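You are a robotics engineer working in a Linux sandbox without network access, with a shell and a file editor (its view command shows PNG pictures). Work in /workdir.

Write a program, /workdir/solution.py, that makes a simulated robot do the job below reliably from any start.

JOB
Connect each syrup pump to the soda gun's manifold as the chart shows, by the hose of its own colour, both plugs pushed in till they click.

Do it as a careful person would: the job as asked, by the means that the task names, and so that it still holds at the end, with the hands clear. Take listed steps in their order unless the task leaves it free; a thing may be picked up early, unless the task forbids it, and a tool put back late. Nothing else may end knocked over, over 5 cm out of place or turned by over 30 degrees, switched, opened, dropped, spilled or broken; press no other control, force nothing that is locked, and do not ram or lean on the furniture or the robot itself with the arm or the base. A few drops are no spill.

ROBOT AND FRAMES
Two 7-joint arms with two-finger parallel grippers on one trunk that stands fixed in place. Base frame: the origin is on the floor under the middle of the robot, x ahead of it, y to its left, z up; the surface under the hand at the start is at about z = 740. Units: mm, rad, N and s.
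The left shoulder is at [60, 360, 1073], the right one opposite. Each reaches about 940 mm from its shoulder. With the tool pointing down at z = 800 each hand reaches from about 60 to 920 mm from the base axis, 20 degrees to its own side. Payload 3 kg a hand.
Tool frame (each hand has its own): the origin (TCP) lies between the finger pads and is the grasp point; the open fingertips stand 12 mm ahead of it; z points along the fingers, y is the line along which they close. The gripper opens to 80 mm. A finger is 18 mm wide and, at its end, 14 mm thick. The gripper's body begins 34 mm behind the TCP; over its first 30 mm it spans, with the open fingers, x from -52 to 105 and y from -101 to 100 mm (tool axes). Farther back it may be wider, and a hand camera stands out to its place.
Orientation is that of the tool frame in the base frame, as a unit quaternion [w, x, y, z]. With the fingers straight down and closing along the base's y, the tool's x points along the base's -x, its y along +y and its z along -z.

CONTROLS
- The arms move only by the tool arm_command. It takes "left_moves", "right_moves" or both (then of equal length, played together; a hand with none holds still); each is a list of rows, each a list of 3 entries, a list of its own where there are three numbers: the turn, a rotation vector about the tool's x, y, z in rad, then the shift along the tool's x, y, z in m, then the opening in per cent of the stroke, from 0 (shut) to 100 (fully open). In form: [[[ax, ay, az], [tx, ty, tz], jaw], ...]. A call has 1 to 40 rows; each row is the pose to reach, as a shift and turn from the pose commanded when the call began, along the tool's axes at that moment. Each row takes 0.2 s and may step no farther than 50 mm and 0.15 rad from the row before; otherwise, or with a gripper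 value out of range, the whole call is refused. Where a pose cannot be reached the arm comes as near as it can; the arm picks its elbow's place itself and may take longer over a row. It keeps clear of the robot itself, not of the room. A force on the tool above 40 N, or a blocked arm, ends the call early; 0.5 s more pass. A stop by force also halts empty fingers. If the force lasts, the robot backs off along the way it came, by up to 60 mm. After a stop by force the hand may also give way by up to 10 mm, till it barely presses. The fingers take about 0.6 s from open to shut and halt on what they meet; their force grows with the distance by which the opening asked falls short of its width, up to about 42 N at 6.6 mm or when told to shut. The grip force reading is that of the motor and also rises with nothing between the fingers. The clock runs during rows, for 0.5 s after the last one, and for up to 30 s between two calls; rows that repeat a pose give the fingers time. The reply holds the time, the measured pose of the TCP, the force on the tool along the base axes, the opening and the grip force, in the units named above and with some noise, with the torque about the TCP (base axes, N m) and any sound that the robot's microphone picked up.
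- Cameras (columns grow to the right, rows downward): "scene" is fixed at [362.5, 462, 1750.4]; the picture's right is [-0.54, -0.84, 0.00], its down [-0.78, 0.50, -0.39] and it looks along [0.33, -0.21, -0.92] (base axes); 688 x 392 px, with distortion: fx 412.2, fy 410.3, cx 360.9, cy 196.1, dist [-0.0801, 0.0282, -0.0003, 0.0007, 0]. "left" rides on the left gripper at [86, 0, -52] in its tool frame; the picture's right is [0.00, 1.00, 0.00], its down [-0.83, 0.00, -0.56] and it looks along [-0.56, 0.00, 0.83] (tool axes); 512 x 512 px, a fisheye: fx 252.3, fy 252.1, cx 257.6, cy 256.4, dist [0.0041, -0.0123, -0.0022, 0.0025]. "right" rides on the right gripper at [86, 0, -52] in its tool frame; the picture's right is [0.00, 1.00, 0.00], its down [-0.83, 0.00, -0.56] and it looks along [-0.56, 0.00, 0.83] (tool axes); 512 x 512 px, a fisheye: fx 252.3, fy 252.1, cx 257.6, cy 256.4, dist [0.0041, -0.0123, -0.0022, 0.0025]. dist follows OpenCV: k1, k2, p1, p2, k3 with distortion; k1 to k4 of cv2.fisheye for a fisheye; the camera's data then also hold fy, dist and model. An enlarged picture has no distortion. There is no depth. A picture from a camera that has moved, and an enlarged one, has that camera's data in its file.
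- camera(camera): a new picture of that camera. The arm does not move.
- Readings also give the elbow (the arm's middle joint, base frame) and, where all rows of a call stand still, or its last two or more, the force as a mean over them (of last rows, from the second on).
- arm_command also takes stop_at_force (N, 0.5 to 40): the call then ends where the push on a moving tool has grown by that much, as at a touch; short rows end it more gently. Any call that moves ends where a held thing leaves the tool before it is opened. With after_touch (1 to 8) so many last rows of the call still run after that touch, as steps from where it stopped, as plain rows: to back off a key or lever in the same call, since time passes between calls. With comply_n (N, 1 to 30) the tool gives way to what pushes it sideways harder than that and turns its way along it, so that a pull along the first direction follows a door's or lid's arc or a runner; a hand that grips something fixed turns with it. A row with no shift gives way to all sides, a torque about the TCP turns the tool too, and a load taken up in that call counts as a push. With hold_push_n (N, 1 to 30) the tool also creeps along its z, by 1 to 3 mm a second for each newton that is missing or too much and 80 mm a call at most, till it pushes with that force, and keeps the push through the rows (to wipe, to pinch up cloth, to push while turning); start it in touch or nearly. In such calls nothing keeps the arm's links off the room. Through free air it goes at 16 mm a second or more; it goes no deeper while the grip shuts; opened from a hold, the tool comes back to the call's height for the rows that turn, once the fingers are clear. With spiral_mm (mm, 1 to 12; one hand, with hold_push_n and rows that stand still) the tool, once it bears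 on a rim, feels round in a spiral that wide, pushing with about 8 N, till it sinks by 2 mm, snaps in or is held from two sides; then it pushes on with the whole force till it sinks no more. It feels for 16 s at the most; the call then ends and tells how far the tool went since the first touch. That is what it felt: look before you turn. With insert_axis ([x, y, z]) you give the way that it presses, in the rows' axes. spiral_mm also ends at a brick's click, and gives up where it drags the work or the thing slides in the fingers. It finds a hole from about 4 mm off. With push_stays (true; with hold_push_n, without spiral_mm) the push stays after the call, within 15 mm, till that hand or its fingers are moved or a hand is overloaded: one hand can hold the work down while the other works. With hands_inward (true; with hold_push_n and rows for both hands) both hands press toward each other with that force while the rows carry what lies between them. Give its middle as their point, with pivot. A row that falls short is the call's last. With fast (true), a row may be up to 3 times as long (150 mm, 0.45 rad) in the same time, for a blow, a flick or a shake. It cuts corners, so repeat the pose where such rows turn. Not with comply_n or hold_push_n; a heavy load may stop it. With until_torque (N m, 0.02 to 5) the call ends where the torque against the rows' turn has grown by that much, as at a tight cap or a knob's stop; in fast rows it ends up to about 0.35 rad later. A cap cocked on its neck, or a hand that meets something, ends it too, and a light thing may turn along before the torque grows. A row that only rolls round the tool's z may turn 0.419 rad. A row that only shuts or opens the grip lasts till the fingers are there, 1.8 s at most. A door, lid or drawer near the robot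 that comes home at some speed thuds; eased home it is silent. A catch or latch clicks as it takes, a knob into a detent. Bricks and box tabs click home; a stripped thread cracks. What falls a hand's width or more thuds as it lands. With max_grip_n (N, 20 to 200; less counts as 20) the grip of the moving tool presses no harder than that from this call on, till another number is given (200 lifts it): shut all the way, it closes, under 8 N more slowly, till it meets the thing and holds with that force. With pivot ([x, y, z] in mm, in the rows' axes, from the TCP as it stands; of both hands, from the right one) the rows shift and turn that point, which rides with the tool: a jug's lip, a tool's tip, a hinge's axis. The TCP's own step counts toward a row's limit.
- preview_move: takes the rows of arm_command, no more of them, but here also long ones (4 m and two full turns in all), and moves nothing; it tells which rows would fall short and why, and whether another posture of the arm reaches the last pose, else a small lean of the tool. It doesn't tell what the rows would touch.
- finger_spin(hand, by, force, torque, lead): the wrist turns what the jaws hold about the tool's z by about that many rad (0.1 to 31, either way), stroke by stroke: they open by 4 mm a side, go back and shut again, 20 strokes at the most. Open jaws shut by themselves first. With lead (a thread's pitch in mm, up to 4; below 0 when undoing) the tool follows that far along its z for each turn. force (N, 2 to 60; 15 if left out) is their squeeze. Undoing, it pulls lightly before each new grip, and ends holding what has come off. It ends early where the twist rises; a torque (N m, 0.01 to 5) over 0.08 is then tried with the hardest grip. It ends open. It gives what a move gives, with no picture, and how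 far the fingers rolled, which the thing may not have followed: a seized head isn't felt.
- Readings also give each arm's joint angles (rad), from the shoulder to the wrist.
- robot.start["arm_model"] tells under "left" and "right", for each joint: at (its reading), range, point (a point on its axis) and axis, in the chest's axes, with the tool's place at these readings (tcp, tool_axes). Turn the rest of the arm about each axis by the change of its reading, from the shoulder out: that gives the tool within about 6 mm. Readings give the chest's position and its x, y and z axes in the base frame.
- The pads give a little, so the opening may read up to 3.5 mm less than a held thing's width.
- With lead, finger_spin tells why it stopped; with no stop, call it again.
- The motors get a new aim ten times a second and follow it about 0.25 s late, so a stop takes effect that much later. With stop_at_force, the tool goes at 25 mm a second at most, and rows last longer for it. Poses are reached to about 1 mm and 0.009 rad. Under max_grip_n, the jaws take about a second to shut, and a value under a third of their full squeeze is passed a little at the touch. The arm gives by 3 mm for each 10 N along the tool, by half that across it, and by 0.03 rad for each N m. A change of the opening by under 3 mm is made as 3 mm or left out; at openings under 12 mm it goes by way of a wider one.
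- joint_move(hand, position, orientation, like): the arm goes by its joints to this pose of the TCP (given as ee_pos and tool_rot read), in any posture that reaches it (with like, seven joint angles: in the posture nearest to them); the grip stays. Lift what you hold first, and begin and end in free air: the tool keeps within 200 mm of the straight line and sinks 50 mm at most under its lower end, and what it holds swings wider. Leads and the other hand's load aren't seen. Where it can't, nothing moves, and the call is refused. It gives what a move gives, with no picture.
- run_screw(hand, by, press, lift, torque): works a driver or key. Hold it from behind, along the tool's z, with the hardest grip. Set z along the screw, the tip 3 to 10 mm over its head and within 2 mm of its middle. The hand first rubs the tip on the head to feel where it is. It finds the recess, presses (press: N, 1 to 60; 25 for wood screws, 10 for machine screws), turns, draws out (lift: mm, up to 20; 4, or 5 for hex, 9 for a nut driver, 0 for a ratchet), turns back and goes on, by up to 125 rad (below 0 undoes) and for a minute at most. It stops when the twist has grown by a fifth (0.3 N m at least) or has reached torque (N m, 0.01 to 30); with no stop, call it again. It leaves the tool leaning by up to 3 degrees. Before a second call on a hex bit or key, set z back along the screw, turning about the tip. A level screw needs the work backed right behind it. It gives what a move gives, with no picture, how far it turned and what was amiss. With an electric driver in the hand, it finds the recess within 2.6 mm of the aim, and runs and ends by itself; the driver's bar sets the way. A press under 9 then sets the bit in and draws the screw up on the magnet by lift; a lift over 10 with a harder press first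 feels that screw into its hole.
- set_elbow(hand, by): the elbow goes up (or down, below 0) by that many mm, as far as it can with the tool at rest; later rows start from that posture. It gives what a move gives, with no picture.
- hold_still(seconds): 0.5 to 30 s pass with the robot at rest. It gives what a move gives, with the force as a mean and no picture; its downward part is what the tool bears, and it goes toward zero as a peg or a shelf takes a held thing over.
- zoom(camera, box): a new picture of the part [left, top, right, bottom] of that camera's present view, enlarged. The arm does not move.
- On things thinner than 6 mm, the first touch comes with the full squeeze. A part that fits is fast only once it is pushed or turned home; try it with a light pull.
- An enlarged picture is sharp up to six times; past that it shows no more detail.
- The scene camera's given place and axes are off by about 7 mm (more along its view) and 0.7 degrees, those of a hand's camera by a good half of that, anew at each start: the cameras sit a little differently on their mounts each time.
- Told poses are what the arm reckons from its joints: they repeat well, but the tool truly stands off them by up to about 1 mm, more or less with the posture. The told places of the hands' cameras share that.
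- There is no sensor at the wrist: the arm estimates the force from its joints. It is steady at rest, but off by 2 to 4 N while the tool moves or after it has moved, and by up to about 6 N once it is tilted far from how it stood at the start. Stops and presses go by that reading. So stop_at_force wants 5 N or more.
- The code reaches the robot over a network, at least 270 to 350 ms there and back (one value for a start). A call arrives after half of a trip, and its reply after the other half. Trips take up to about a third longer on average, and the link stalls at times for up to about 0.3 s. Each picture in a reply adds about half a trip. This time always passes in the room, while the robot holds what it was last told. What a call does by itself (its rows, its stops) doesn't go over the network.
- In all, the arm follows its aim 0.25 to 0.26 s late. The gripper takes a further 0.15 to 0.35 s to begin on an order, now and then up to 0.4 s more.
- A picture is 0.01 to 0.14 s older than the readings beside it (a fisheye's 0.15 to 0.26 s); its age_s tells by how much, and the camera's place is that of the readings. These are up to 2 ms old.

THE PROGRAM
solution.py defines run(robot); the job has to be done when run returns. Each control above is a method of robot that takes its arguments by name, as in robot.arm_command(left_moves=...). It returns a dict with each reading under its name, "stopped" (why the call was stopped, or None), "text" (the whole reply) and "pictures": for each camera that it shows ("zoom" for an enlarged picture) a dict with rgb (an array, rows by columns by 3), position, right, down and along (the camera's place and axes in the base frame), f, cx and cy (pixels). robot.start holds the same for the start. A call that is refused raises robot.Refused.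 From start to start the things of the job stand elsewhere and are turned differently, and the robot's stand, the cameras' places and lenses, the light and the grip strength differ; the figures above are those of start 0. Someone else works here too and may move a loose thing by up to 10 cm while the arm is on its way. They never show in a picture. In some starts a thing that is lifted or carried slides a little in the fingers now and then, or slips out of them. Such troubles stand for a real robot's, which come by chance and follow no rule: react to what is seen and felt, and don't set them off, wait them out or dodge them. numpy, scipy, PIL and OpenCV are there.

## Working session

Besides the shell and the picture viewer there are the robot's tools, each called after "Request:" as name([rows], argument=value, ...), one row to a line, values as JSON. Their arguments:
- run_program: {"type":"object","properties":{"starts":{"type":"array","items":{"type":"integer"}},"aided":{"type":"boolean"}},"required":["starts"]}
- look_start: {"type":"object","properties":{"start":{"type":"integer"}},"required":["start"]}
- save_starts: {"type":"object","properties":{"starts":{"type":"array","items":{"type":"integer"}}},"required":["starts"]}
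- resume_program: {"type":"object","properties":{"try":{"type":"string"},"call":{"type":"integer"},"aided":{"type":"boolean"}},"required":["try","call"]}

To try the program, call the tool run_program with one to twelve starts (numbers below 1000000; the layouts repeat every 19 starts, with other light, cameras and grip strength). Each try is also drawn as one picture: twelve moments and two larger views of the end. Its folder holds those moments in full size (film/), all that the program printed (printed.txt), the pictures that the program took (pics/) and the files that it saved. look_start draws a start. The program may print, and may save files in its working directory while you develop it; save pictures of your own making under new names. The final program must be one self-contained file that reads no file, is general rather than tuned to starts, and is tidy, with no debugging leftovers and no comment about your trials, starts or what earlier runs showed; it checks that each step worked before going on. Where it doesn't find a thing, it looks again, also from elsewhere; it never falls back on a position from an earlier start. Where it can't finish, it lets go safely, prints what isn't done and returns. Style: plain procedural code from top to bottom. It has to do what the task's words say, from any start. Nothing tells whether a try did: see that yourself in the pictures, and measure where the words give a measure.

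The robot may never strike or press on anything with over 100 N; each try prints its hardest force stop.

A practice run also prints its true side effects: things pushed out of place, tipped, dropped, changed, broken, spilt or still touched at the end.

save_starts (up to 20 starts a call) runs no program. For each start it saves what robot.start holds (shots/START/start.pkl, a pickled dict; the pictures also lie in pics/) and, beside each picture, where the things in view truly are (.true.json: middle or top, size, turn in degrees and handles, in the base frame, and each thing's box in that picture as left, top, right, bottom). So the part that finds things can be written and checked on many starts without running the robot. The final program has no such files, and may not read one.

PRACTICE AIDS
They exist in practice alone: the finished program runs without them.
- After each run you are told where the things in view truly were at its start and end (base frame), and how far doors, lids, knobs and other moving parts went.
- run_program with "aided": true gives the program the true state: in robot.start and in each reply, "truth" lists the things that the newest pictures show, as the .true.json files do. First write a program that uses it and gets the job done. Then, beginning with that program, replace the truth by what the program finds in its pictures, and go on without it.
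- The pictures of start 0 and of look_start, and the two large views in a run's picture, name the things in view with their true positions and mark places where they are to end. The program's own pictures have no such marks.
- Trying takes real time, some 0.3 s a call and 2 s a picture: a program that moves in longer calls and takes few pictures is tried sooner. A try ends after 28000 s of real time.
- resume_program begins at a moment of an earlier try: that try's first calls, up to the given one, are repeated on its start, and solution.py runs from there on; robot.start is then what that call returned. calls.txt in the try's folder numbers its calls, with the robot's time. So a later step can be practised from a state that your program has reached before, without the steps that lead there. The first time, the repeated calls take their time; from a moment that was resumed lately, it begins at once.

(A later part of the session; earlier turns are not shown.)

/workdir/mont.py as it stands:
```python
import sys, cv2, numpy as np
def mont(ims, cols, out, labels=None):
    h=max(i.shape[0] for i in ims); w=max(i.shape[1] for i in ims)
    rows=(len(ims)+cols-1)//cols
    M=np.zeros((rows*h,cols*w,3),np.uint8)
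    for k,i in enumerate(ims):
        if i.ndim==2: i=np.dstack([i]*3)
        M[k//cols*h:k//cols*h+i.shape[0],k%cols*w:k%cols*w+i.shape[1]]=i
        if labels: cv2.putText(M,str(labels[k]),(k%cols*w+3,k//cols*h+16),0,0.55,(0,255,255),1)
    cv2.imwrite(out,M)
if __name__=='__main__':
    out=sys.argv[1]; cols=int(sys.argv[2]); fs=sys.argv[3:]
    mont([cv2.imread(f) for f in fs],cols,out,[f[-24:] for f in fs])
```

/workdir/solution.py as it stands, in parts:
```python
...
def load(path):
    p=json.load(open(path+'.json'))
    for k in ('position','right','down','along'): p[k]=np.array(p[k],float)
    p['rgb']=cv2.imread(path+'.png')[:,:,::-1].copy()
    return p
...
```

```bash
cd /workdir; python3 - <<'E'
import pickle,numpy as np
for i in range(19):
    s=pickle.load(open(f'shots/{i}/start.pkl','rb'))
    print(i,s['left_ee_pos'],s['left_tool_rot'],s['right_ee_pos'],s['right_tool_rot'],np.round(s['chest position']), np.round(s['left_elbow']))
import json
print(json.load(open('shots/3/pics/000_scene.true.json'))[:3] if isinstance(json.load(open('shots/3/pics/000_scene.true.json')),list) else 0)
E
cat > m0.py <<'E'
import numpy as np, cv2, pickle
from scipy.spatial.transform import Rotation as Rot, Slerp
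from scipy.optimize import least_squares
S={}
LOG=open('log.txt','w')
def log(*a): print(*a,file=LOG,flush=True)
def quat_R(q): return Rot.from_quat([q[1],q[2],q[3],q[0]]).as_matrix()
def R_quat(R):
    q=Rot.from_matrix(R).as_quat(); return [float(q[3]),float(q[0]),float(q[1]),float(q[2])]
def ori(yaw=0,pitch=0,roll=0):
    return Rot.from_euler('ZXY',[yaw,roll,-pitch],degrees=True).as_matrix()@np.diag([-1.,1,-1])
def dirv(phi): return np.array([np.cos(np.radians(phi)),np.sin(np.radians(phi)),0])
def pose(h='left'): return np.array(S['r'][h+'_ee_pos'],float),quat_R(S['r'][h+'_tool_rot'])
def note(r,tag):
    S['r']=r
    ex=[l for l in r['text'].split('\n') if not l.startswith(('time','left_','right_','chest','right joints','left joints','truth'))]
    log(tag,'t',r['time'],r['left_ee_pos'],'F',r['left_contact_force'],'o',r['left_opening'],r['left_finger_force'],r['left_joint angles'],r['left_elbow'],[e[:100] for e in ex])
    return r
def move(robot,way,h='left',step=40,hold=0,**kw):
    p0,R0=pose(h); rows=[]; p,R=p0,R0
    for q,Q,jaw in way:
        q=np.array(q,float); rv=Rot.from_matrix(R.T@Q).as_rotvec()
        n=max(1,int(np.ceil(max(np.linalg.norm(q-p)/step,np.linalg.norm(rv)/0.13))))
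        for k in range(1,n+1):
            Rk=R@Rot.from_rotvec(rv*k/n).as_matrix()
            rows.append([Rot.from_matrix(R0.T@Rk).as_rotvec().tolist(),(R0.T@(p+(q-p)*k/n-p0)/1000).tolist(),float(min(100,jaw/0.8))])
        p,R=q,Q
    rows+=[rows[-1]]*hold
    r=note(robot.arm_command(**{h+'_moves':rows},**kw),'move '+str(np.round(p,1)))
    log('    err',np.round(pose(h)[0]-p,1),np.round(Rot.from_matrix(pose(h)[1]@R.T).as_rotvec(degrees=True),2))
    return r
def nudge(robot,d,jaw,n=1,hold=0,**kw):
    R0=pose()[1]; d=R0.T@np.array(d,float)/1000
    rows=[[[0,0,0],(d*k/n).tolist(),float(jaw/0.8)] for k in range(1,n+1)]
    return note(robot.arm_command(left_moves=rows+[rows[-1]]*hold,**kw),'nudge')
def fk(q):
    m=S['arm']; R=np.eye(3); t=S['chest'].copy(); pts=[]; ax=[]
    for p,a,d in zip(m['point'],m['axis'],np.array(q)-m['at']):
        p=np.array(p); a=np.array(a)/np.linalg.norm(a)
        pts.append(R@p+t); ax.append(R@a)
        Q=cv2.Rodrigues(a*d)[0]
        t=t+R@(p-Q@p); R=R@Q
    return R@np.array(m['tcp'])+t, R@np.array(m['tool_axes']).T, np.array(pts), np.array(ax)
def posture(p,R,ey):
    q0=np.array([0,0.4,0,2.1,0,0.7,0.])
    def f(q):
        P,Q,pts,_=fk(q); return np.r_[P-p,300*Rot.from_matrix(R@Q.T).as_rotvec(),0.3*(q-q0),0.05*(pts[3][1]-ey)]
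    return least_squares(f,q0).x
def jmove(robot,p,R,ey):
    q=posture(np.array(p,float),R,ey); log('like',q.round(2))
    return note(robot.joint_move(hand='left',position=[float(v) for v in p],orientation=R_quat(R),like=q.tolist()),'jmove')
def init(robot):
    S['r']=robot.start; S['arm']=robot.start['arm_model']['left']; S['chest']=np.array(robot.start['chest position'],float); S['pics']=[]
def shot(robot,tag,cam='left'):
    r=robot.camera(camera=cam); S['r']=r; S['pics'].append((tag,r)); return r
REF={'steel cap':(625,-125),'strainer top':(710,-125),'cobbler shaker':(805,-125)}
def offs(truth):
    for t in truth:
        n=t['name']
        if n=='steel cube': ref=(502,-135) if t['yaw']<-90 else (560,-135)
        elif n in REF: ref=REF[n]
        else: continue
        return np.array([t['centre'][0]-ref[0],t['centre'][1]-ref[1],0.])
PUMP=dict(red=505,yellow=463,green=420,blue=377,white=334); MAN=dict(red=176,yellow=217,green=95,blue=53,white=135)
def truth(robot,o,ey):
    T={}
    for y in (430,110):
        p,R=o+[560,y,980],ori(0,-10)
        if y==430: jmove(robot,p,R,ey)
        else: move(robot,[(p,R,80)])
        for t in shot(robot,'survey')['truth']:
            if t['name'].endswith('plug'): T[(t['name'].split()[0],tuple(np.round(t['centre'],-0)))]=t
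    out={}
    for (c,_),t in T.items():
        L=out.setdefault(c,[])
        if all(np.linalg.norm(np.array(t['centre'])-u['centre'])>15 for u in L): L.append(t)
    for c in out: out[c].sort(key=lambda t:-t['centre'][1])
    log({c:[(round(782+o[0]-t['centre'][0]),round(t['centre'][1]-o[1]),round(t['centre'][2]),round(t['yaw'])) for t in L] for c,L in out.items()})
    return out
def connect(robot,t,side,sock,ey,roll=0):
    c=np.array(t['centre'],float); yaw=(t['yaw']-90*side+90)%180-90+90*side
    R=ori(yaw,20,roll); p=c-3*dirv(yaw)+6.9*(ori(yaw,0,roll)@[0,0,-1])
    jmove(robot,p+[0,0,90],R,ey); shot(robot,'hover')
    move(robot,[(p+[0,0,30],R,28)],hold=2); shot(robot,'low')
    move(robot,[(p,R,28)],step=10,hold=1)
    nudge(robot,[0,0,0],0); shot(robot,'grip')
    Ri=ori(0,20); s=np.array(sock)+[-17,0,6.9]
    move(robot,[(p+[0,0,80],R,0),(s+[-70,0,45],Ri,0),(s+[-28,0,0],Ri,0)],step=25,hold=1); shot(robot,'pre')
    move(robot,[(s+[-24,0,0],Ri,0)],hold=1)
    r=nudge(robot,[34,0,0],0,n=17,stop_at_force=30)
    shot(robot,'in')
    p=pose()[0]
    move(robot,[(p,Ri,24)],hold=2)
    move(robot,[(p+[-15,0,40],Ri,24),(p+[-80,0,130],Ri,80)])
def run(robot):
    init(robot); o=offs(robot.start['truth']); ey=250+o[1]
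    move(robot,[([400,-420,1080],pose('right')[1],80)],h='right')
    move(robot,[(pose()[0],pose()[1],80)])
    for c in ORDER:
        T=truth(robot,o,ey)
        connect(robot,T[c][0],1,o+[782,PUMP[c],790],ey,0 if c==ORDER[0] else ROLL)
        T=truth(robot,o,ey)
        connect(robot,T[c][-1],-1,o+[782,MAN[c],790],ey,0 if c==ORDER[0] else -ROLL)
        pickle.dump(S['pics'],open('out.pkl','wb'))
    truth(robot,o,ey)
    pickle.dump(S['pics'],open('out.pkl','wb'))
ORDER=['green','red','white','blue','yellow']; ROLL=0
E
cp m0.py solution.py
```

```text
0 [401.2, 430.3, 1129.8] [0.0, 0.0, 1.0, 0.0] [586.8, -34.9, 1020.8] [0.0, 0.0, 1.0, 0.0] [  -0.    0. 1073.] [ -70.  343. 1372.]
1 [432.6, 513.6, 1036.8] [-0.001, 0.0, 1.0, -0.001] [484.2, 30.5, 1121.0] [0.0, 0.0, 1.0, 0.0] [   0.   -0. 1073.] [  18.  339. 1396.]
2 [413.6, 359.8, 1104.6] [0.0, 0.0, 1.0, 0.0] [596.7, -34.6, 1102.6] [0.0, -0.001, 1.0, 0.0] [   0.   -0. 1073.] [ -62.  364. 1376.]
3 [441.9, 423.5, 1023.1] [-0.001, 0.0, 1.0, 0.0] [408.4, -40.9, 1088.0] [0.0, 0.0, 1.0, 0.0] [   0.   -0. 1073.] [   4.  344. 1394.]
4 [413.2, 445.6, 1105.4] [0.0, -0.001, 1.0, 0.0] [571.0, 12.2, 1117.5] [0.0, 0.0, 1.0, 0.001] [  -0.   -0. 1073.] [ -50.  343. 1380.]
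5 [518.8, 465.0, 1123.3] [-0.001, -0.001, 1.0, 0.0] [485.6, -7.2, 1122.1] [0.001, 0.0, 1.0, 0.001] [   0.    0. 1073.] [  55.  363. 1400.]
6 [472.1, 434.9, 1097.8] [0.0, 0.0, 1.0, 0.0] [598.3, -2.6, 1092.4] [0.001, 0.0, 1.0, 0.0] [  -0.   -0. 1073.] [   8.  357. 1395.]
7 [376.4, 514.6, 1129.6] [0.0, 0.0, 1.0, 0.0] [408.7, 40.4, 1050.3] [0.0, 0.0, 1.0, 0.0] [  -0.    0. 1073.] [ -58.  314. 1374.]
8 [426.3, 405.7, 1023.3] [0.0, 0.0, 1.0, 0.0] [485.5, 7.2, 1055.7] [0.0, -0.001, 1.0, -0.002] [  -0.    0. 1073.] [ -16.  342. 1390.]
9 [289.6, 437.3, 1107.6] [0.0, 0.0, 1.0, 0.0] [405.4, 66.9, 1072.2] [0.0, -0.001, 1.0, 0.0] [  -0.    0. 1073.] [-186.  376. 1287.]
10 [328.9, 356.6, 1082.3] [0.0, 0.001, 1.0, 0.001] [666.2, -13.8, 1043.4] [0.0, 0.0, 1.0, 0.0] [  -0.   -0. 1073.] [-150.  372. 1323.]
11 [434.5, 502.5, 1081.9] [0.0, 0.0, 1.0, 0.001] [485.0, -24.8, 1056.0] [0.0, 0.001, 1.0, 0.0] [   0.   -0. 1073.] [   0.  332. 1393.]
12 [373.4, 435.3, 1125.3] [0.0, 0.0, 1.0, 0.0] [485.7, 14.0, 1076.2] [0.0, 0.0, 1.0, 0.001] [   0.   -0. 1073.] [ -95.  333. 1359.]
13 [471.1, 430.1, 1095.9] [-0.001, 0.0, 1.0, 0.0] [554.8, -98.8, 1024.5] [0.0, -0.001, 1.0, 0.0] [   0.   -0. 1073.] [   7.  357. 1395.]
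14 [356.5, 441.4, 1117.8] [-0.002, -0.001, 1.0, 0.0] [408.9, 34.3, 1049.4] [0.0, -0.001, 1.0, 0.0] [   0.   -0. 1073.] [-110.  330. 1351.]
15 [443.1, 416.8, 1048.7] [0.0, 0.0, 1.0, 0.0] [480.3, -67.6, 1029.7] [0.0, 0.0, 1.0, 0.0] [   0.   -0. 1073.] [  -8.  353. 1392.]
16 [389.4, 430.5, 1028.0] [0.0, 0.0, 1.0, 0.0] [536.1, 58.9, 1121.9] [0.0, 0.0, 1.0, 0.0] [  -0.   -0. 1073.] [ -55.  336. 1378.]
17 [408.4, 458.9, 1101.9] [-0.001, -0.001, 1.0, 0.0] [626.0, -28.7, 1095.9] [0.0, 0.0, 1.0, 0.0] [   0.   -0. 1073.] [ -50.  339. 1380.]
18 [406.3, 384.7, 1036.1] [-0.001, 0.001, 1.0, 0.0] [406.9, -50.2, 1080.0] [0.0, -0.001, 1.0, 0.0] [   0.   -0. 1073.] [ -48.  351. 1381.]
0
```

Request:
run_program(starts=[3], aided=true)

```text
start 3: the program crashed; ended at 8 s after 4 calls; force stops 0; side effects: none; picture: runs/008_start3/film.png
truly, at the start (base frame, mm): red hose middle [634.0, 189.0, 744.0]; red hose plug middle [628.0, 442.0, 748.0], turned 1.0 degrees; red hose plug middle [641.0, -64.0, 748.0], turned -179.0 degrees; yellow hose middle [512.0, 201.0, 744.0]; yellow hose plug middle [510.0, 454.0, 748.0], turned 1.0 degrees; yellow hose plug middle [514.0, -52.0, 748.0], turned -179.0 degrees; green hose middle [674.0, 192.0, 744.0]; green hose plug middle [666.0, 445.0, 748.0], turned 2.0 degrees; green hose plug middle [683.0, -61.0, 748.0], turned -178.0 degrees; blue hose middle [552.0, 218.0, 744.0]; blue hose plug middle [550.0, 471.0, 748.0], turned 0.0 degrees; blue hose plug middle [553.0, -35.0, 748.0], turned -180.0 degrees; white hose middle [586.0, 199.0, 744.0]; white hose plug middle [583.0, 452.0, 748.0], turned 0.0 degrees; white hose plug middle [588.0, -54.0, 748.0], turned -180.0 degrees; steel cube middle [502.0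, -185.0, 752.0], turned -94.0 degrees
truly, at the end (base frame, mm): red hose middle [634.0, 189.0, 744.0]; red hose plug middle [628.0, 442.0, 748.0], turned 1.0 degrees; red hose plug middle [641.0, -64.0, 748.0], turned -179.0 degrees; yellow hose middle [512.0, 201.0, 744.0]; yellow hose plug middle [510.0, 454.0, 748.0], turned 1.0 degrees; yellow hose plug middle [514.0, -52.0, 748.0], turned -179.0 degrees; green hose middle [674.0, 192.0, 744.0]; green hose plug middle [666.0, 445.0, 748.0], turned 2.0 degrees; green hose plug middle [683.0, -61.0, 748.0], turned -178.0 degrees; blue hose middle [552.0, 218.0, 744.0]; blue hose plug middle [550.0, 471.0, 748.0], turned 0.0 degrees; blue hose plug middle [553.0, -35.0, 748.0], turned -180.0 degrees; white hose middle [586.0, 199.0, 744.0]; white hose plug middle [583.0, 452.0, 748.0], turned 0.0 degrees; white hose plug middle [588.0, -54.0, 748.0], turned -180.0 degrees; steel cube middle [502.0, -185.0, 752.0], turned -94.0 degrees
Traceback (most recent call last):
  File "solution.py", line 100, in run
    T=truth(robot,o,ey)
  File "solution.py", line 70, in truth
    else: move(robot,[(p,R,80)])
          ~~~~^^^^^^^^^^^^^^^^^^
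  File "solution.py", line 20, in move
    p0,R0=pose(h); rows=[]; p,R=p0,R0
          ~~~~^^^
  File "solution.py", line 13, in pose
    def pose(h='left'): return np.array(S['r'][h+'_ee_pos'],float),quat_R(S['r'][h+'_tool_rot'])
                                        ~~~~~~^^^^^^^^^^^^^
KeyError: 'left_ee_pos'
```

```bash
cd /workdir; sed -i "s/r=robot.camera(camera=cam); S\['r'\]=r; S\['pics'\].append((tag,r))/r=robot.camera(camera=cam); S['pics'].append((tag,r,S['r']))/; s/yaw=(t\['yaw'\]-90\*side+90)%180-90+90\*side/yaw=(t['yaw']+90+180)%360-180/" m0.py; cp m0.py solution.py; cat runs/008_start3/log.txt
```

```text
move [ 400. -420. 1080.] t 2.7 [441.9, 423.5, 1023.0] F [0.4, 0.3, -0.1] o 80.0 0.0 [-0.209, -0.433, 0.044, 2.646, 0.024, 0.929, -0.183] [4.1, 343.9, 1394.1] []
    err [-0.6  0.1  0. ] [0.23 0.   0.11]
move [ 441.9  423.5 1023. ] t 3.7 [441.9, 423.5, 1023.1] F [0.4, 0.3, 0.0] o 80.0 0.1 [-0.209, -0.433, 0.044, 2.646, 0.023, 0.929, -0.183] [4.1, 343.9, 1394.1] []
    err [0.  0.  0.1] [ 0.11 -0.   -0.  ]
like [ 1.37  0.59 -1.51  2.17  0.6   1.21 -0.49]
jmove t 7.4 [560.0, 379.3, 979.9] F [0.5, -0.4, -0.7] o 80.0 0.1 [1.363, 0.592, -1.511, 2.169, 0.606, 1.208, -0.487] [178.2, 200.0, 1332.0] []
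```

Request:
run_program(starts=[3], aided=true)

```text
start 3: the program ran to its end; ended at 328 s after 186 calls; force stops 1, the hardest at 49 N; side effects: none; picture: runs/009_start3/film.png
truly, at the start (base frame, mm): red hose middle [634.0, 189.0, 744.0]; red hose plug middle [628.0, 442.0, 748.0], turned 1.0 degrees; red hose plug middle [641.0, -64.0, 748.0], turned -179.0 degrees; yellow hose middle [512.0, 201.0, 744.0]; yellow hose plug middle [510.0, 454.0, 748.0], turned 1.0 degrees; yellow hose plug middle [514.0, -52.0, 748.0], turned -179.0 degrees; green hose middle [674.0, 192.0, 744.0]; green hose plug middle [666.0, 445.0, 748.0], turned 2.0 degrees; green hose plug middle [683.0, -61.0, 748.0], turned -178.0 degrees; blue hose middle [552.0, 218.0, 744.0]; blue hose plug middle [550.0, 471.0, 748.0], turned 0.0 degrees; blue hose plug middle [553.0, -35.0, 748.0], turned -180.0 degrees; white hose middle [586.0, 199.0, 744.0]; white hose plug middle [583.0, 452.0, 748.0], turned 0.0 degrees; white hose plug middle [588.0, -54.0, 748.0], turned -180.0 degrees; steel cube middle [502.0, -185.0, 752.0], turned -94.0 degrees
truly, at the end (base frame, mm): red hose middle [664.0, 293.0, 768.0]; red hose plug middle [768.0, 458.0, 790.0], turned -90.0 degrees; red hose plug middle [763.0, 125.0, 789.0], turned -91.0 degrees; yellow hose middle [648.0, 290.0, 769.0]; yellow hose plug middle [768.0, 414.0, 790.0], turned -90.0 degrees; yellow hose plug middle [768.0, 165.0, 790.0], turned -90.0 degrees; green hose middle [665.0, 209.0, 765.0]; green hose plug middle [768.0, 370.0, 790.0], turned -90.0 degrees; green hose plug middle [768.0, 45.0, 790.0], turned -90.0 degrees; blue hose middle [595.0, 146.0, 758.0]; blue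 hose plug middle [525.0, 378.0, 749.0], turned 4.0 degrees; blue hose plug middle [768.0, 5.0, 790.0], turned -90.0 degrees; white hose middle [642.0, 183.0, 765.0]; white hose plug middle [768.0, 282.0, 790.0], turned -90.0 degrees; white hose plug middle [768.0, 85.0, 790.0], turned -90.0 degrees; steel cap middle [625.0, -175.0, 752.0], turned 90.0 degrees
```

```bash
cd /workdir; grep "^{" runs/009_start3/log.txt; sed -n 6,32p runs/009_start3/log.txt | cut -c1-260; grep -n -i "heard\|stop\|lean" runs/009_start3/log.txt | cut -c1-70,150-330
```

```text
{'red': [(154, 492, 748, 1), (141, -14, 748, -179)], 'yellow': [(272, 504, 748, 1), (268, -2, 748, -179)], 'green': [(116, 495, 748, 2), (99, -11, 748, -178)], 'blue': [(232, 521, 748, 0), (229, 15, 748, -180)], 'white': [(199, 502, 748, 0), (194, -4, 748, -180)]}
{'red': [(154, 492, 748, 2), (141, -14, 748, -178)], 'yellow': [(272, 504, 748, 1), (268, -2, 748, -179)], 'green': [(14, 420, 790, -90), (106, 33, 749, -153)], 'blue': [(232, 521, 748, 0), (229, 15, 748, -180)], 'white': [(199, 502, 748, 0), (194, -4, 748, -180)]}
{'red': [(154, 492, 748, 2), (141, -14, 748, -178)], 'yellow': [(272, 504, 748, 1), (268, -2, 748, -179)], 'green': [(14, 420, 790, -90), (14, 95, 790, -90)], 'blue': [(232, 521, 748, 0), (229, 15, 748, -180)], 'white': [(199, 502, 748, 0), (194, -4, 748, -180)]}
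{'red': [(14, 508, 790, -90), (171, 109, 748, -171)], 'yellow': [(272, 504, 748, 1), (268, -2, 748, -179)], 'green': [(14, 420, 790, -90), (14, 95, 790, -90)], 'blue': [(232, 521, 748, 0), (229, 15, 748, -180)], 'white': [(199, 502, 748, 0), (194, -4, 748, -179)]}
{'red': [(14, 508, 790, -90), (19, 175, 789, -90)], 'yellow': [(272, 504, 748, 1), (268, -2, 748, -179)], 'green': [(14, 420, 790, -90), (14, 95, 790, -90)], 'blue': [(232, 521, 748, 0), (229, 15, 748, -180)], 'white': [(199, 502, 748, 1), (194, -4, 748, 178)]}
{'red': [(14, 508, 790, -90), (19, 175, 789, -90)], 'yellow': [(272, 504, 748, 1), (268, -2, 748, -179)], 'green': [(14, 420, 790, -90), (14, 95, 790, -90)], 'blue': [(255, 520, 748, 10), (230, 15, 748, -180)], 'white': [(14, 332, 790, -90), (181, -46, 748, -167)]}
{'red': [(14, 508, 790, -90), (19, 175, 789, -91)], 'yellow': [(272, 504, 748, 1), (268, -2, 748, -179)], 'green': [(14, 420, 790, -90), (14, 95, 790, -90)], 'blue': [(255, 520, 748, 10), (230, 15, 748, -180)], 'white': [(14, 332, 790, -90), (14, 135, 790, -90)]}
{'red': [(14, 508, 790, -90), (19, 175, 789, -91)], 'yellow': [(271, 504, 748, 0), (268, -3, 748, -179)], 'green': [(14, 420, 790, -90), (14, 95, 790, -90)], 'blue': [(253, 520, 748, 9), (230, 15, 748, -180)], 'white': [(14, 332, 790, -90), (14, 135, 790, -90)]}
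{'red': [(14, 508, 790, -90), (19, 175, 789, -91)], 'yellow': [(271, 504, 748, 0), (268, -3, 748, -179)], 'green': [(14, 420, 790, -90), (14, 95, 790, -90)], 'blue': [(257, 428, 749, 4), (14, 55, 790, -90)], 'white': [(14, 332, 790, -90), (14, 135, 790, -90)]}
{'red': [(14, 508, 790, -90), (19, 175, 789, -91)], 'yellow': [(14, 464, 790, -90), (282, 99, 748, 172)], 'green': [(14, 420, 790, -90), (14, 95, 790, -90)], 'blue': [(257, 428, 748, 4), (14, 55, 790, -90)], 'white': [(14, 332, 790, -90), (14, 135, 790, -90)]}
{'red': [(14, 508, 790, -90), (19, 175, 789, -91)], 'yellow': [(14, 464, 790, -90), (14, 215, 790, -90)], 'green': [(14, 420, 790, -90), (14, 95, 790, -90)], 'blue': [(257, 428, 749, 4), (14, 55, 790, -90)], 'white': [(14, 332, 790, -90), (14, 135, 790, -90)]}
jmove t 7.4 [560.3, 380.2, 980.2] F [0.7, -0.6, -0.5] o 80.0 0.1 [1.367, 0.593, -1.515, 2.173, 0.604, 1.203, -0.487] [177.2, 200.0, 1332.0] []
move [560.  60. 980.] t 10.6 [558.7, 59.3, 981.3] F [-0.3, -1.6, 0.0] o 80.0 0.1 [1.6, 0.731, -1.3, 1.862, 0.777, 1.349, 0.03] [133.0, 130.0, 1293.9] []
    err [-1.3 -0.7  1.3] [ 0.01 -0.13  0.11]
{'red': [(154, 492, 748, 1), (141, -14, 748, -179)], 'yellow': [(272, 504, 748, 1), (268, -2, 748, -179)], 'green': [(116, 495, 748, 2), (99, -11, 748, -178)], 'blue': [(232, 521, 748, 0), (229, 15, 748, -180)], 'white': [(199, 502, 748, 0), (194, -4, 748, -18
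like [ 0.86  0.86 -0.97  1.97  0.52  0.71  1.27]
jmove t 13.9 [665.8, 442.6, 844.5] F [-0.9, -1.0, -0.8] o 80.0 0.0 [0.845, 0.848, -0.956, 1.97, 0.503, 0.702, 1.276] [289.0, 203.9, 1246.0] []
move [666.1 442.  784.9] t 16.0 [666.1, 441.8, 784.9] F [0.8, -1.8, 1.3] o 28.1 0.1 [0.766, 0.942, -0.848, 1.941, 0.564, 0.611, 1.274] [310.1, 205.1, 1215.0] []
    err [-0.  -0.2  0. ] [-0.2  -0.28  0.01]
move [666.1 442.  754.9] t 18.3 [666.9, 442.0, 754.9] F [2.0, -1.7, -1.3] o 28.1 0.0 [0.733, 1.004, -0.805, 1.906, 0.579, 0.583, 1.285] [321.2, 205.1, 1195.1] []
    err [ 0.8 -0.   0. ] [ 0.46  0.08 -0.09]
nudge t 19.8 [666.8, 442.0, 755.0] F [2.0, -1.7, -1.3] o 15.6 37.9 [0.733, 1.004, -0.803, 1.906, 0.578, 0.583, 1.285] [321.2, 205.1, 1195.1] []
move [737.  370.  796.9] t 25.4 [736.2, 370.1, 796.8] F [-0.3, -1.5, 0.0] o 15.6 38.1 [0.124, 0.712, -0.108, 1.929, 0.354, 0.162, -0.281] [328.2, 336.1, 1258.0] []
    err [-0.8  0.1 -0.1] [-0.27 -0.04  0.19]
move [741.  370.  796.9] t 27.0 [741.3, 370.0, 796.8] F [0.0, -1.3, 0.0] o 15.6 37.7 [0.133, 0.724, -0.119, 1.909, 0.344, 0.171, -0.279] [329.9, 334.0, 1255.1] []
    err [ 0.3  0.  -0.1] [ 0.17 -0.15 -0.32]
nudge t 31.4 [764.9, 369.8, 796.5] F [-1.8, -2.3, 0.6] o 15.6 37.7 [0.141, 0.777, -0.14, 1.801, 0.325, 0.243, -0.25] [338.7, 331.9, 1241.3] ['heard: snap', 'stopped in row 17 (left hand): the force on the tool changed by as much as was asked; the commanded ']
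move [764.9 369.8 796.5] t 33.7 [765.7, 369.7, 797.6] F [1.5, -1.5, 0.7] o 23.6 0.0 [0.133, 0.775, -0.129, 1.808, 0.332, 0.218, -0.258] [337.9, 333.9, 1242.1] []
    err [ 0.8 -0.1  1.1] [ 0.04 -0.39 -0.23]
move [684.9 369.8 926.5] t 36.1 [683.8, 370.1, 925.5] F [0.9, -0.4, 0.2] o 80.0 0.0 [0.255, 0.323, -0.257, 2.189, 0.234, 0.297, -0.182] [235.0, 336.0, 1347.1] []
    err [-1.1  0.3 -1. ] [ 0.07 -0.15  0.25]
like [ 1.37  0.59 -1.51  2.17  0.6   1.21 -0.49]
jmove t 39.3 [559.5, 380.1, 980.2] F [0.3, -1.5, -0.9] o 80.0 0.0 [1.367, 0.593, -1.515, 2.171, 0.602, 1.206, -0.487] [177.0, 200.0, 1333.1] []
move [560.  60. 980.] t 42.4 [560.3, 59.7, 980.4] F [1.6, -0.7, -0.4] o 80.0 0.0 [1.592, 0.737, -1.295, 1.854, 0.775, 1.354, 0.031] [134.0, 130.1, 1291.9] []
    err [ 0.3 -0.3  0.4] [0.25 0.1  0.21]
{'red': [(154, 492, 748, 2), (141, -14, 748, -178)], 'yellow': [(272, 504, 748, 1), (268, -2, 748, -179)], 'green': [(14, 420, 790, -90), (106, 33, 749, -153)], 'blue': [(232, 521, 748, 0), (229, 15, 748, -180)], 'white': [(199, 502, 748, 0), (194, -4, 748, -1
like [ 0.68  0.72 -0.16  1.71  0.61  0.49 -1.03]
jmove t 45.8 [674.7, -14.8, 846.1] F [1.3, -0.8, -0.3] o 80.0 0.0 [0.691, 0.716, -0.166, 1.712, 0.614, 0.487, -1.026] [276.0, 198.9, 1258.0] []
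21:nudge t 31.4 [764.9, 369.8, 796.5] F [-1.8, -2.3, 0.6] o 15.6 37.7 d: snap', 'stopped in row 17 (left hand): the force on the tool changed by as much as was asked; the commanded ']
42:nudge t 62.5 [766.2, 45.1, 796.5] F [1.1, -1.1, 1.3] o 16.7 37.8 [0: snap', 'stopped in row 17 (left hand): the force on the tool changed by as much as was asked; the commanded ']
63:nudge t 93.5 [764.6, 457.7, 796.5] F [-3.4, 2.1, -0.8] o 15.6 38.4 ard: snap', 'stopped in row 17 (left hand): the force on the tool changed by as much as was asked; the commanded ']
84:nudge t 125.4 [761.1, 125.2, 798.9] F [-2.0, -0.9, 1.2] o 15.6 37.2topped in row 15 (left hand): the force on the tool changed by as much as was asked; the commanded ']
105:nudge t 158.1 [764.5, 282.0, 796.1] F [-1.1, -5.0, -0.4] o 15.6 37'heard: snap', 'stopped in row 17 (left hand): the force on the tool changed by as much as was asked; the commanded ']
126:nudge t 189.2 [765.6, 85.2, 796.3] F [-5.3, 1.3, -0.2] o 15.6 38.0rd: snap', 'stopped in row 17 (left hand): the force on the tool changed by as much as was asked; the commanded ']
140:move [527.5 467.  754.9] t 207.0 [528.2, 467.7, 770.5] F [0.3, -0..9, 1265.0] ['stops so far: 1, the hardest at 49 N', 'stopped in row 4 (left hand): the force on the tool passed its limit at 49 N (the readings are from ']
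142:nudge t 208.4 [528.2, 467.0, 770.6] F [-1.1, -3.4, 5.8] o 0.0 27.0s so far: 1, the hardest at 49 N']
143:move [737.  327.  796.9] t 214.1 [737.7, 327.5, 796.0] F [-0.2, -0, 324.0, 1257.1] ['stops so far: 1, the hardest at 49 N']
145:move [741.  327.  796.9] t 215.8 [740.5, 327.3, 797.0] F [0.0, -0. 322.9, 1255.9] ['stops so far: 1, the hardest at 49 N']
147:nudge t 220.1 [767.4, 327.6, 798.0] F [-22.7, -0.7, 7.0] o 0.0 26.tops so far: 1, the hardest at 49 N']
148:move [767.4 327.6 798. ] t 222.9 [767.0, 318.0, 797.2] F [-20.8, - 321.0, 1240.0] ['stops so far: 1, the hardest at 49 N']
150:move [687.4 327.6 928. ] t 225.2 [693.6, 335.8, 927.1] F [0.1, -1.3.0, 1345.1] ['stops so far: 1, the hardest at 49 N']
153:jmove t 228.3 [560.1, 379.9, 979.8] F [0.7, 1.2, -1.2] o 80.0 0.1 ops so far: 1, the hardest at 49 N']
154:move [560.  60. 980.] t 231.3 [560.2, 59.9, 981.1] F [1.8, -0.6, -0, 1294.0] ['stops so far: 1, the hardest at 49 N']
158:jmove t 235.0 [552.0, -32.0, 845.3] F [-0.9, 0.4, 1.1] o 80.0 0.0 ps so far: 1, the hardest at 49 N']
159:move [552.  -32.  784.9] t 237.1 [552.0, -32.0, 784.1] F [-0.6, 0. 191.0, 1273.1] ['stops so far: 1, the hardest at 49 N']
161:move [552.  -32.  754.9] t 239.2 [552.2, -31.6, 755.6] F [-0.4, 0.86.1, 1256.0] ['stops so far: 1, the hardest at 49 N']
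163:nudge t 240.7 [552.2, -31.4, 755.4] F [-0.2, 0.6, -0.9] o 15.6 37.tops so far: 1, the hardest at 49 N']
164:move [737.    3.  796.9] t 246.1 [736.5, 3.3, 796.8] F [-0.3, 0.0,14.9, 1157.8] ['stops so far: 1, the hardest at 49 N']
166:move [741.    3.  796.9] t 247.8 [741.2, 3.0, 796.7] F [-1.0, 0.1,6.0, 1154.0] ['stops so far: 1, the hardest at 49 N']
168:nudge t 251.9 [764.7, 5.2, 796.9] F [-4.2, 2.8, 0.5] o 15.6 38.1 [d: snap', 'stops so far: 1, the hardest at 49 N', 'stopped in row 17 (left hand): the force on the tool changed by as much as was asked; the commanded ']
169:move [764.7   5.2 796.9] t 254.3 [765.2, 3.4, 797.2] F [0.4, -1.8,6.1, 1139.1] ['stops so far: 1, the hardest at 49 N']
171:move [684.7   5.2 926.9] t 256.7 [684.2, 4.3, 926.4] F [1.0, -3.0,5.1, 1258.2] ['stops so far: 1, the hardest at 49 N']
174:jmove t 258.9 [559.9, 379.8, 980.6] F [0.2, -1.5, -0.8] o 80.0 0.0tops so far: 1, the hardest at 49 N']
175:move [560.  60. 980.] t 261.9 [561.1, 59.5, 979.2] F [-0.2, 0.8, -, 1293.0] ['stops so far: 1, the hardest at 49 N']
179:jmove t 265.0 [511.4, 451.1, 844.7] F [2.1, -1.5, -1.3] o 80.0 0.0ops so far: 1, the hardest at 49 N']
180:move [511.  451.  784.9] t 267.1 [510.9, 450.5, 785.3] F [1.5, -1.202.9, 1285.8] ['stops so far: 1, the hardest at 49 N']
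182:move [511.  451.  754.9] t 269.5 [510.8, 451.2, 754.8] F [0.7, -1.10.9, 1270.0] ['stops so far: 1, the hardest at 49 N']
184:nudge t 270.9 [510.8, 451.2, 754.9] F [0.7, -1.8, 0.1] o 15.8 38.4ps so far: 1, the hardest at 49 N']
185:move [737.  413.  796.9] t 276.5 [736.9, 412.8, 796.1] F [1.2, -1.70.0, 1258.0] ['stops so far: 1, the hardest at 49 N']
187:move [741.  413.  796.9] t 278.2 [740.8, 413.4, 797.0] F [1.6, -1. 370.9, 1256.2] ['stops so far: 1, the hardest at 49 N']
189:nudge t 282.6 [765.1, 413.8, 796.3] F [-4.3, -2.5, -0.3] o 15.8 37'heard: snap', 'stops so far: 1, the hardest at 49 N', 'stopped in row 17 (left hand): the force on the tool changed by as much as was asked; the commanded ']
190:move [765.1 413.8 796.3] t 285.4 [766.2, 413.6, 797.4] F [-0.2, -28, 367.9, 1242.1] ['stops so far: 1, the hardest at 49 N']
192:move [685.1 413.8 926.3] t 288.1 [684.8, 414.4, 925.7] F [-1.7, -1366.1, 1347.1] ['stops so far: 1, the hardest at 49 N']
195:jmove t 291.4 [561.1, 380.2, 979.8] F [1.2, 0.7, 0.0] o 80.0 0.0 [s so far: 1, the hardest at 49 N']
196:move [560.  60. 980.] t 294.7 [560.4, 59.7, 978.4] F [-0.7, 0.1, -8, 1300.1] ['stops so far: 1, the hardest at 49 N']
200:jmove t 298.9 [501.1, 51.5, 844.7] F [-2.1, -0.9, 2.1] o 80.0 0.1 ps so far: 1, the hardest at 49 N']
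201:move [500.4  52.  784.9] t 302.3 [500.2, 52.6, 784.6] F [-0.8, -3.169.9, 1300.8] ['stops so far: 1, the hardest at 49 N']
203:move [500.4  52.  754.9] t 304.5 [499.6, 52.2, 755.4] F [-0.1, -3.158.0, 1282.1] ['stops so far: 1, the hardest at 49 N']
205:nudge t 305.9 [499.6, 52.2, 755.5] F [-0.1, -3.0, 0.4] o 15.6 37.8tops so far: 1, the hardest at 49 N']
206:move [737.  167.  796.9] t 311.8 [736.8, 167.5, 796.5] F [1.6, 0.7 128.0, 1180.9] ['stops so far: 1, the hardest at 49 N']
208:move [741.  167.  796.9] t 313.6 [741.2, 167.1, 797.3] F [1.9, 1.39.1, 1180.1] ['stops so far: 1, the hardest at 49 N']
210:nudge t 318.0 [765.1, 165.3, 797.0] F [0.0, -0.6, -1.9] o 15.6 38.heard: snap', 'stops so far: 1, the hardest at 49 N', 'stopped in row 17 (left hand): the force on the tool changed by as much as was asked; the commanded ']
211:move [765.1 165.3 797. ] t 319.9 [765.7, 167.4, 797.0] F [1.2, 0.74.1, 1163.0] ['stops so far: 1, the hardest at 49 N']
213:move [685.1 165.3 927. ] t 322.2 [685.3, 165.7, 927.0] F [1.1, -0. 135.2, 1272.9] ['stops so far: 1, the hardest at 49 N']
216:jmove t 324.2 [559.8, 380.4, 980.4] F [1.8, -0.6, -2.5] o 79.6 0.1s so far: 1, the hardest at 49 N']
217:move [560.  60. 980.] t 327.3 [560.6, 59.8, 979.3] F [1.9, 0.1, -0292.0] ['stops so far: 1, the hardest at 49 N']
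```

View /workdir/runs/009_start3/film.png

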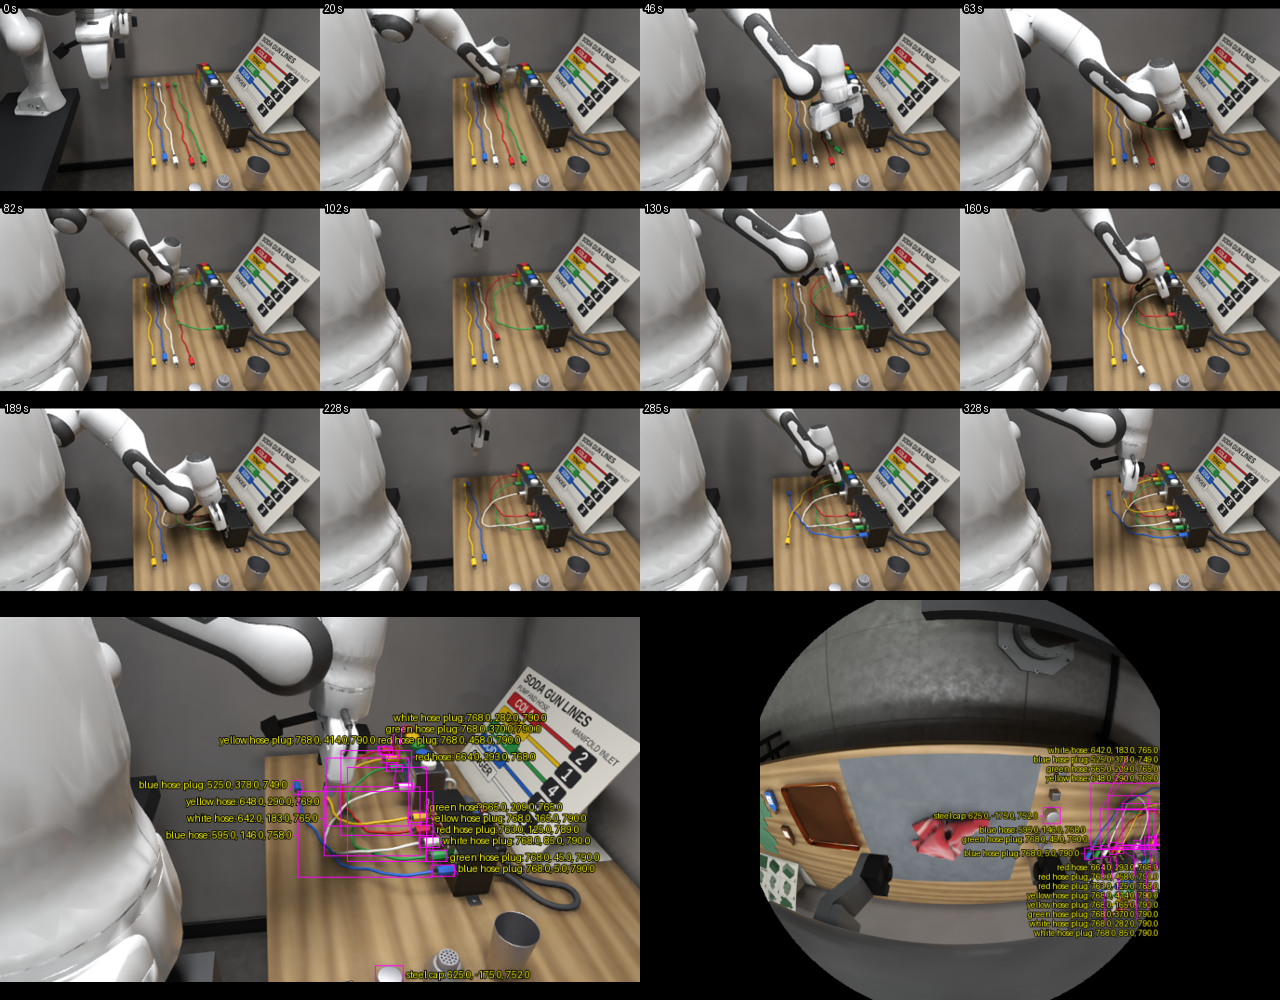

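```bash
cd /workdir; sed -n 72,88p runs/009_start3/log.txt | cut -c1-200; cat > t7.py <<'E'
import pickle,sys,cv2,numpy as np
from mont import mont
P=pickle.load(open(sys.argv[1]+'/out.pkl','rb'))
print([ (i,p[0]) for i,p in enumerate(P)][:30])
ids=eval(sys.argv[2])
mont([P[i][1]['pictures']['left']['rgb'][:,:,::-1].copy() for i in ids],4,'v/a.png',[f'{i} {P[i][0]}' for i in ids])
E
python3 t7.py runs/009_start3 "[2,3,5,6,23,25,26,27]"
```

```text
{'red': [(14, 508, 790, -90), (171, 109, 748, -171)], 'yellow': [(272, 504, 748, 1), (268, -2, 748, -179)], 'green': [(14, 420, 790, -90), (14, 95, 790, -90)], 'blue': [(232, 521, 748, 0), (229, 15, 7
like [ 0.9   0.56 -0.44  2.    0.97  0.61 -1.68]
jmove t 108.4 [610.4, 62.0, 844.7] F [-0.8, 2.3, -1.1] o 80.0 0.1 [0.85, 0.553, -0.387, 2.005, 0.934, 0.586, -1.66] [236.0, 207.0, 1301.8] []
move [610.5  62.  784.9] t 110.7 [610.6, 62.2, 785.0] F [0.7, -0.9, -0.9] o 27.6 0.1 [0.775, 0.677, -0.295, 1.953, 1.038, 0.527, -1.773] [261.9, 194.9, 1270.0] []
    err [0.1 0.2 0.1] [-0.09  0.03 -0.36]
move [610.5  62.  754.9] t 113.1 [611.0, 61.6, 759.2] F [-1.5, 0.3, 8.9] o 27.9 1.2 [0.745, 0.737, -0.258, 1.92, 1.073, 0.501, -1.801] [274.1, 191.0, 1252.9] []
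    err [ 0.5 -0.4  4.3] [-0.22  0.35  0.08]
nudge t 114.7 [610.0, 61.0, 759.3] F [-4.5, 1.1, 9.2] o 15.8 38.2 [0.744, 0.735, -0.255, 1.923, 1.08, 0.496, -1.808] [273.9, 192.1, 1254.0] []
move [737.  126.  796.9] t 119.8 [737.4, 126.7, 792.3] F [-0.8, -1.8, 0.4] o 15.6 37.7 [1.007, 1.018, -0.714, 1.674, 0.974, 0.457, -0.195] [267.0, 134.1, 1186.1] []
    err [ 0.4  0.7 -4.6] [ 0.13 -0.15 -0.09]
move [741.  126.  796.9] t 121.5 [740.5, 126.4, 797.2] F [-0.4, -0.8, -0.4] o 15.6 37.8 [1.005, 1.016, -0.721, 1.665, 0.963, 0.469, -0.188] [267.0, 135.0, 1186.8] []
    err [-0.5  0.4  0.3] [ 0.13 -0.15 -0.09]
nudge t 125.4 [761.1, 125.2, 798.9] F [-2.0, -0.9, 1.2] o 15.6 37.2 [0.962, 1.054, -0.723, 1.573, 0.927, 0.522, -0.152] [280.1, 140.8, 1175.0] ['stopped in row 15 (left hand): the force on the tool ch
move [761.1 125.2 798.9] t 127.8 [761.7, 126.1, 797.7] F [-1.1, -1.5, -0.6] o 23.6 0.1 [0.96, 1.054, -0.712, 1.581, 0.942, 0.489, -0.166] [280.1, 140.8, 1175.0] []
    err [ 0.6  0.9 -1.2] [-0.13 -0.73  0.09]
move [681.1 125.2 928.9] t 130.1 [681.2, 124.7, 929.1] F [0.1, -0.5, 1.3] o 79.6 0.1 [1.304, 0.689, -0.974, 1.967, 0.78, 0.545, -0.098] [188.0, 150.0, 1287.1] []
    err [ 0.1 -0.5  0.2] [ 0.13 -0.04 -0.09]
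[(0, 'survey'), (1, 'survey'), (2, 'hover'), (3, 'low'), (4, 'grip'), (5, 'pre'), (6, 'in'), (7, 'survey'), (8, 'survey'), (9, 'hover'), (10, 'low'), (11, 'grip'), (12, 'pre'), (13, 'in'), (14, 'survey'), (15, 'survey'), (16, 'hover'), (17, 'low'), (18, 'grip'), (19, 'pre'), (20, 'in'), (21, 'survey'), (22, 'survey'), (23, 'hover'), (24, 'low'), (25, 'grip'), (26, 'pre'), (27, 'in'), (28, 'survey'), (29, 'survey')]
```

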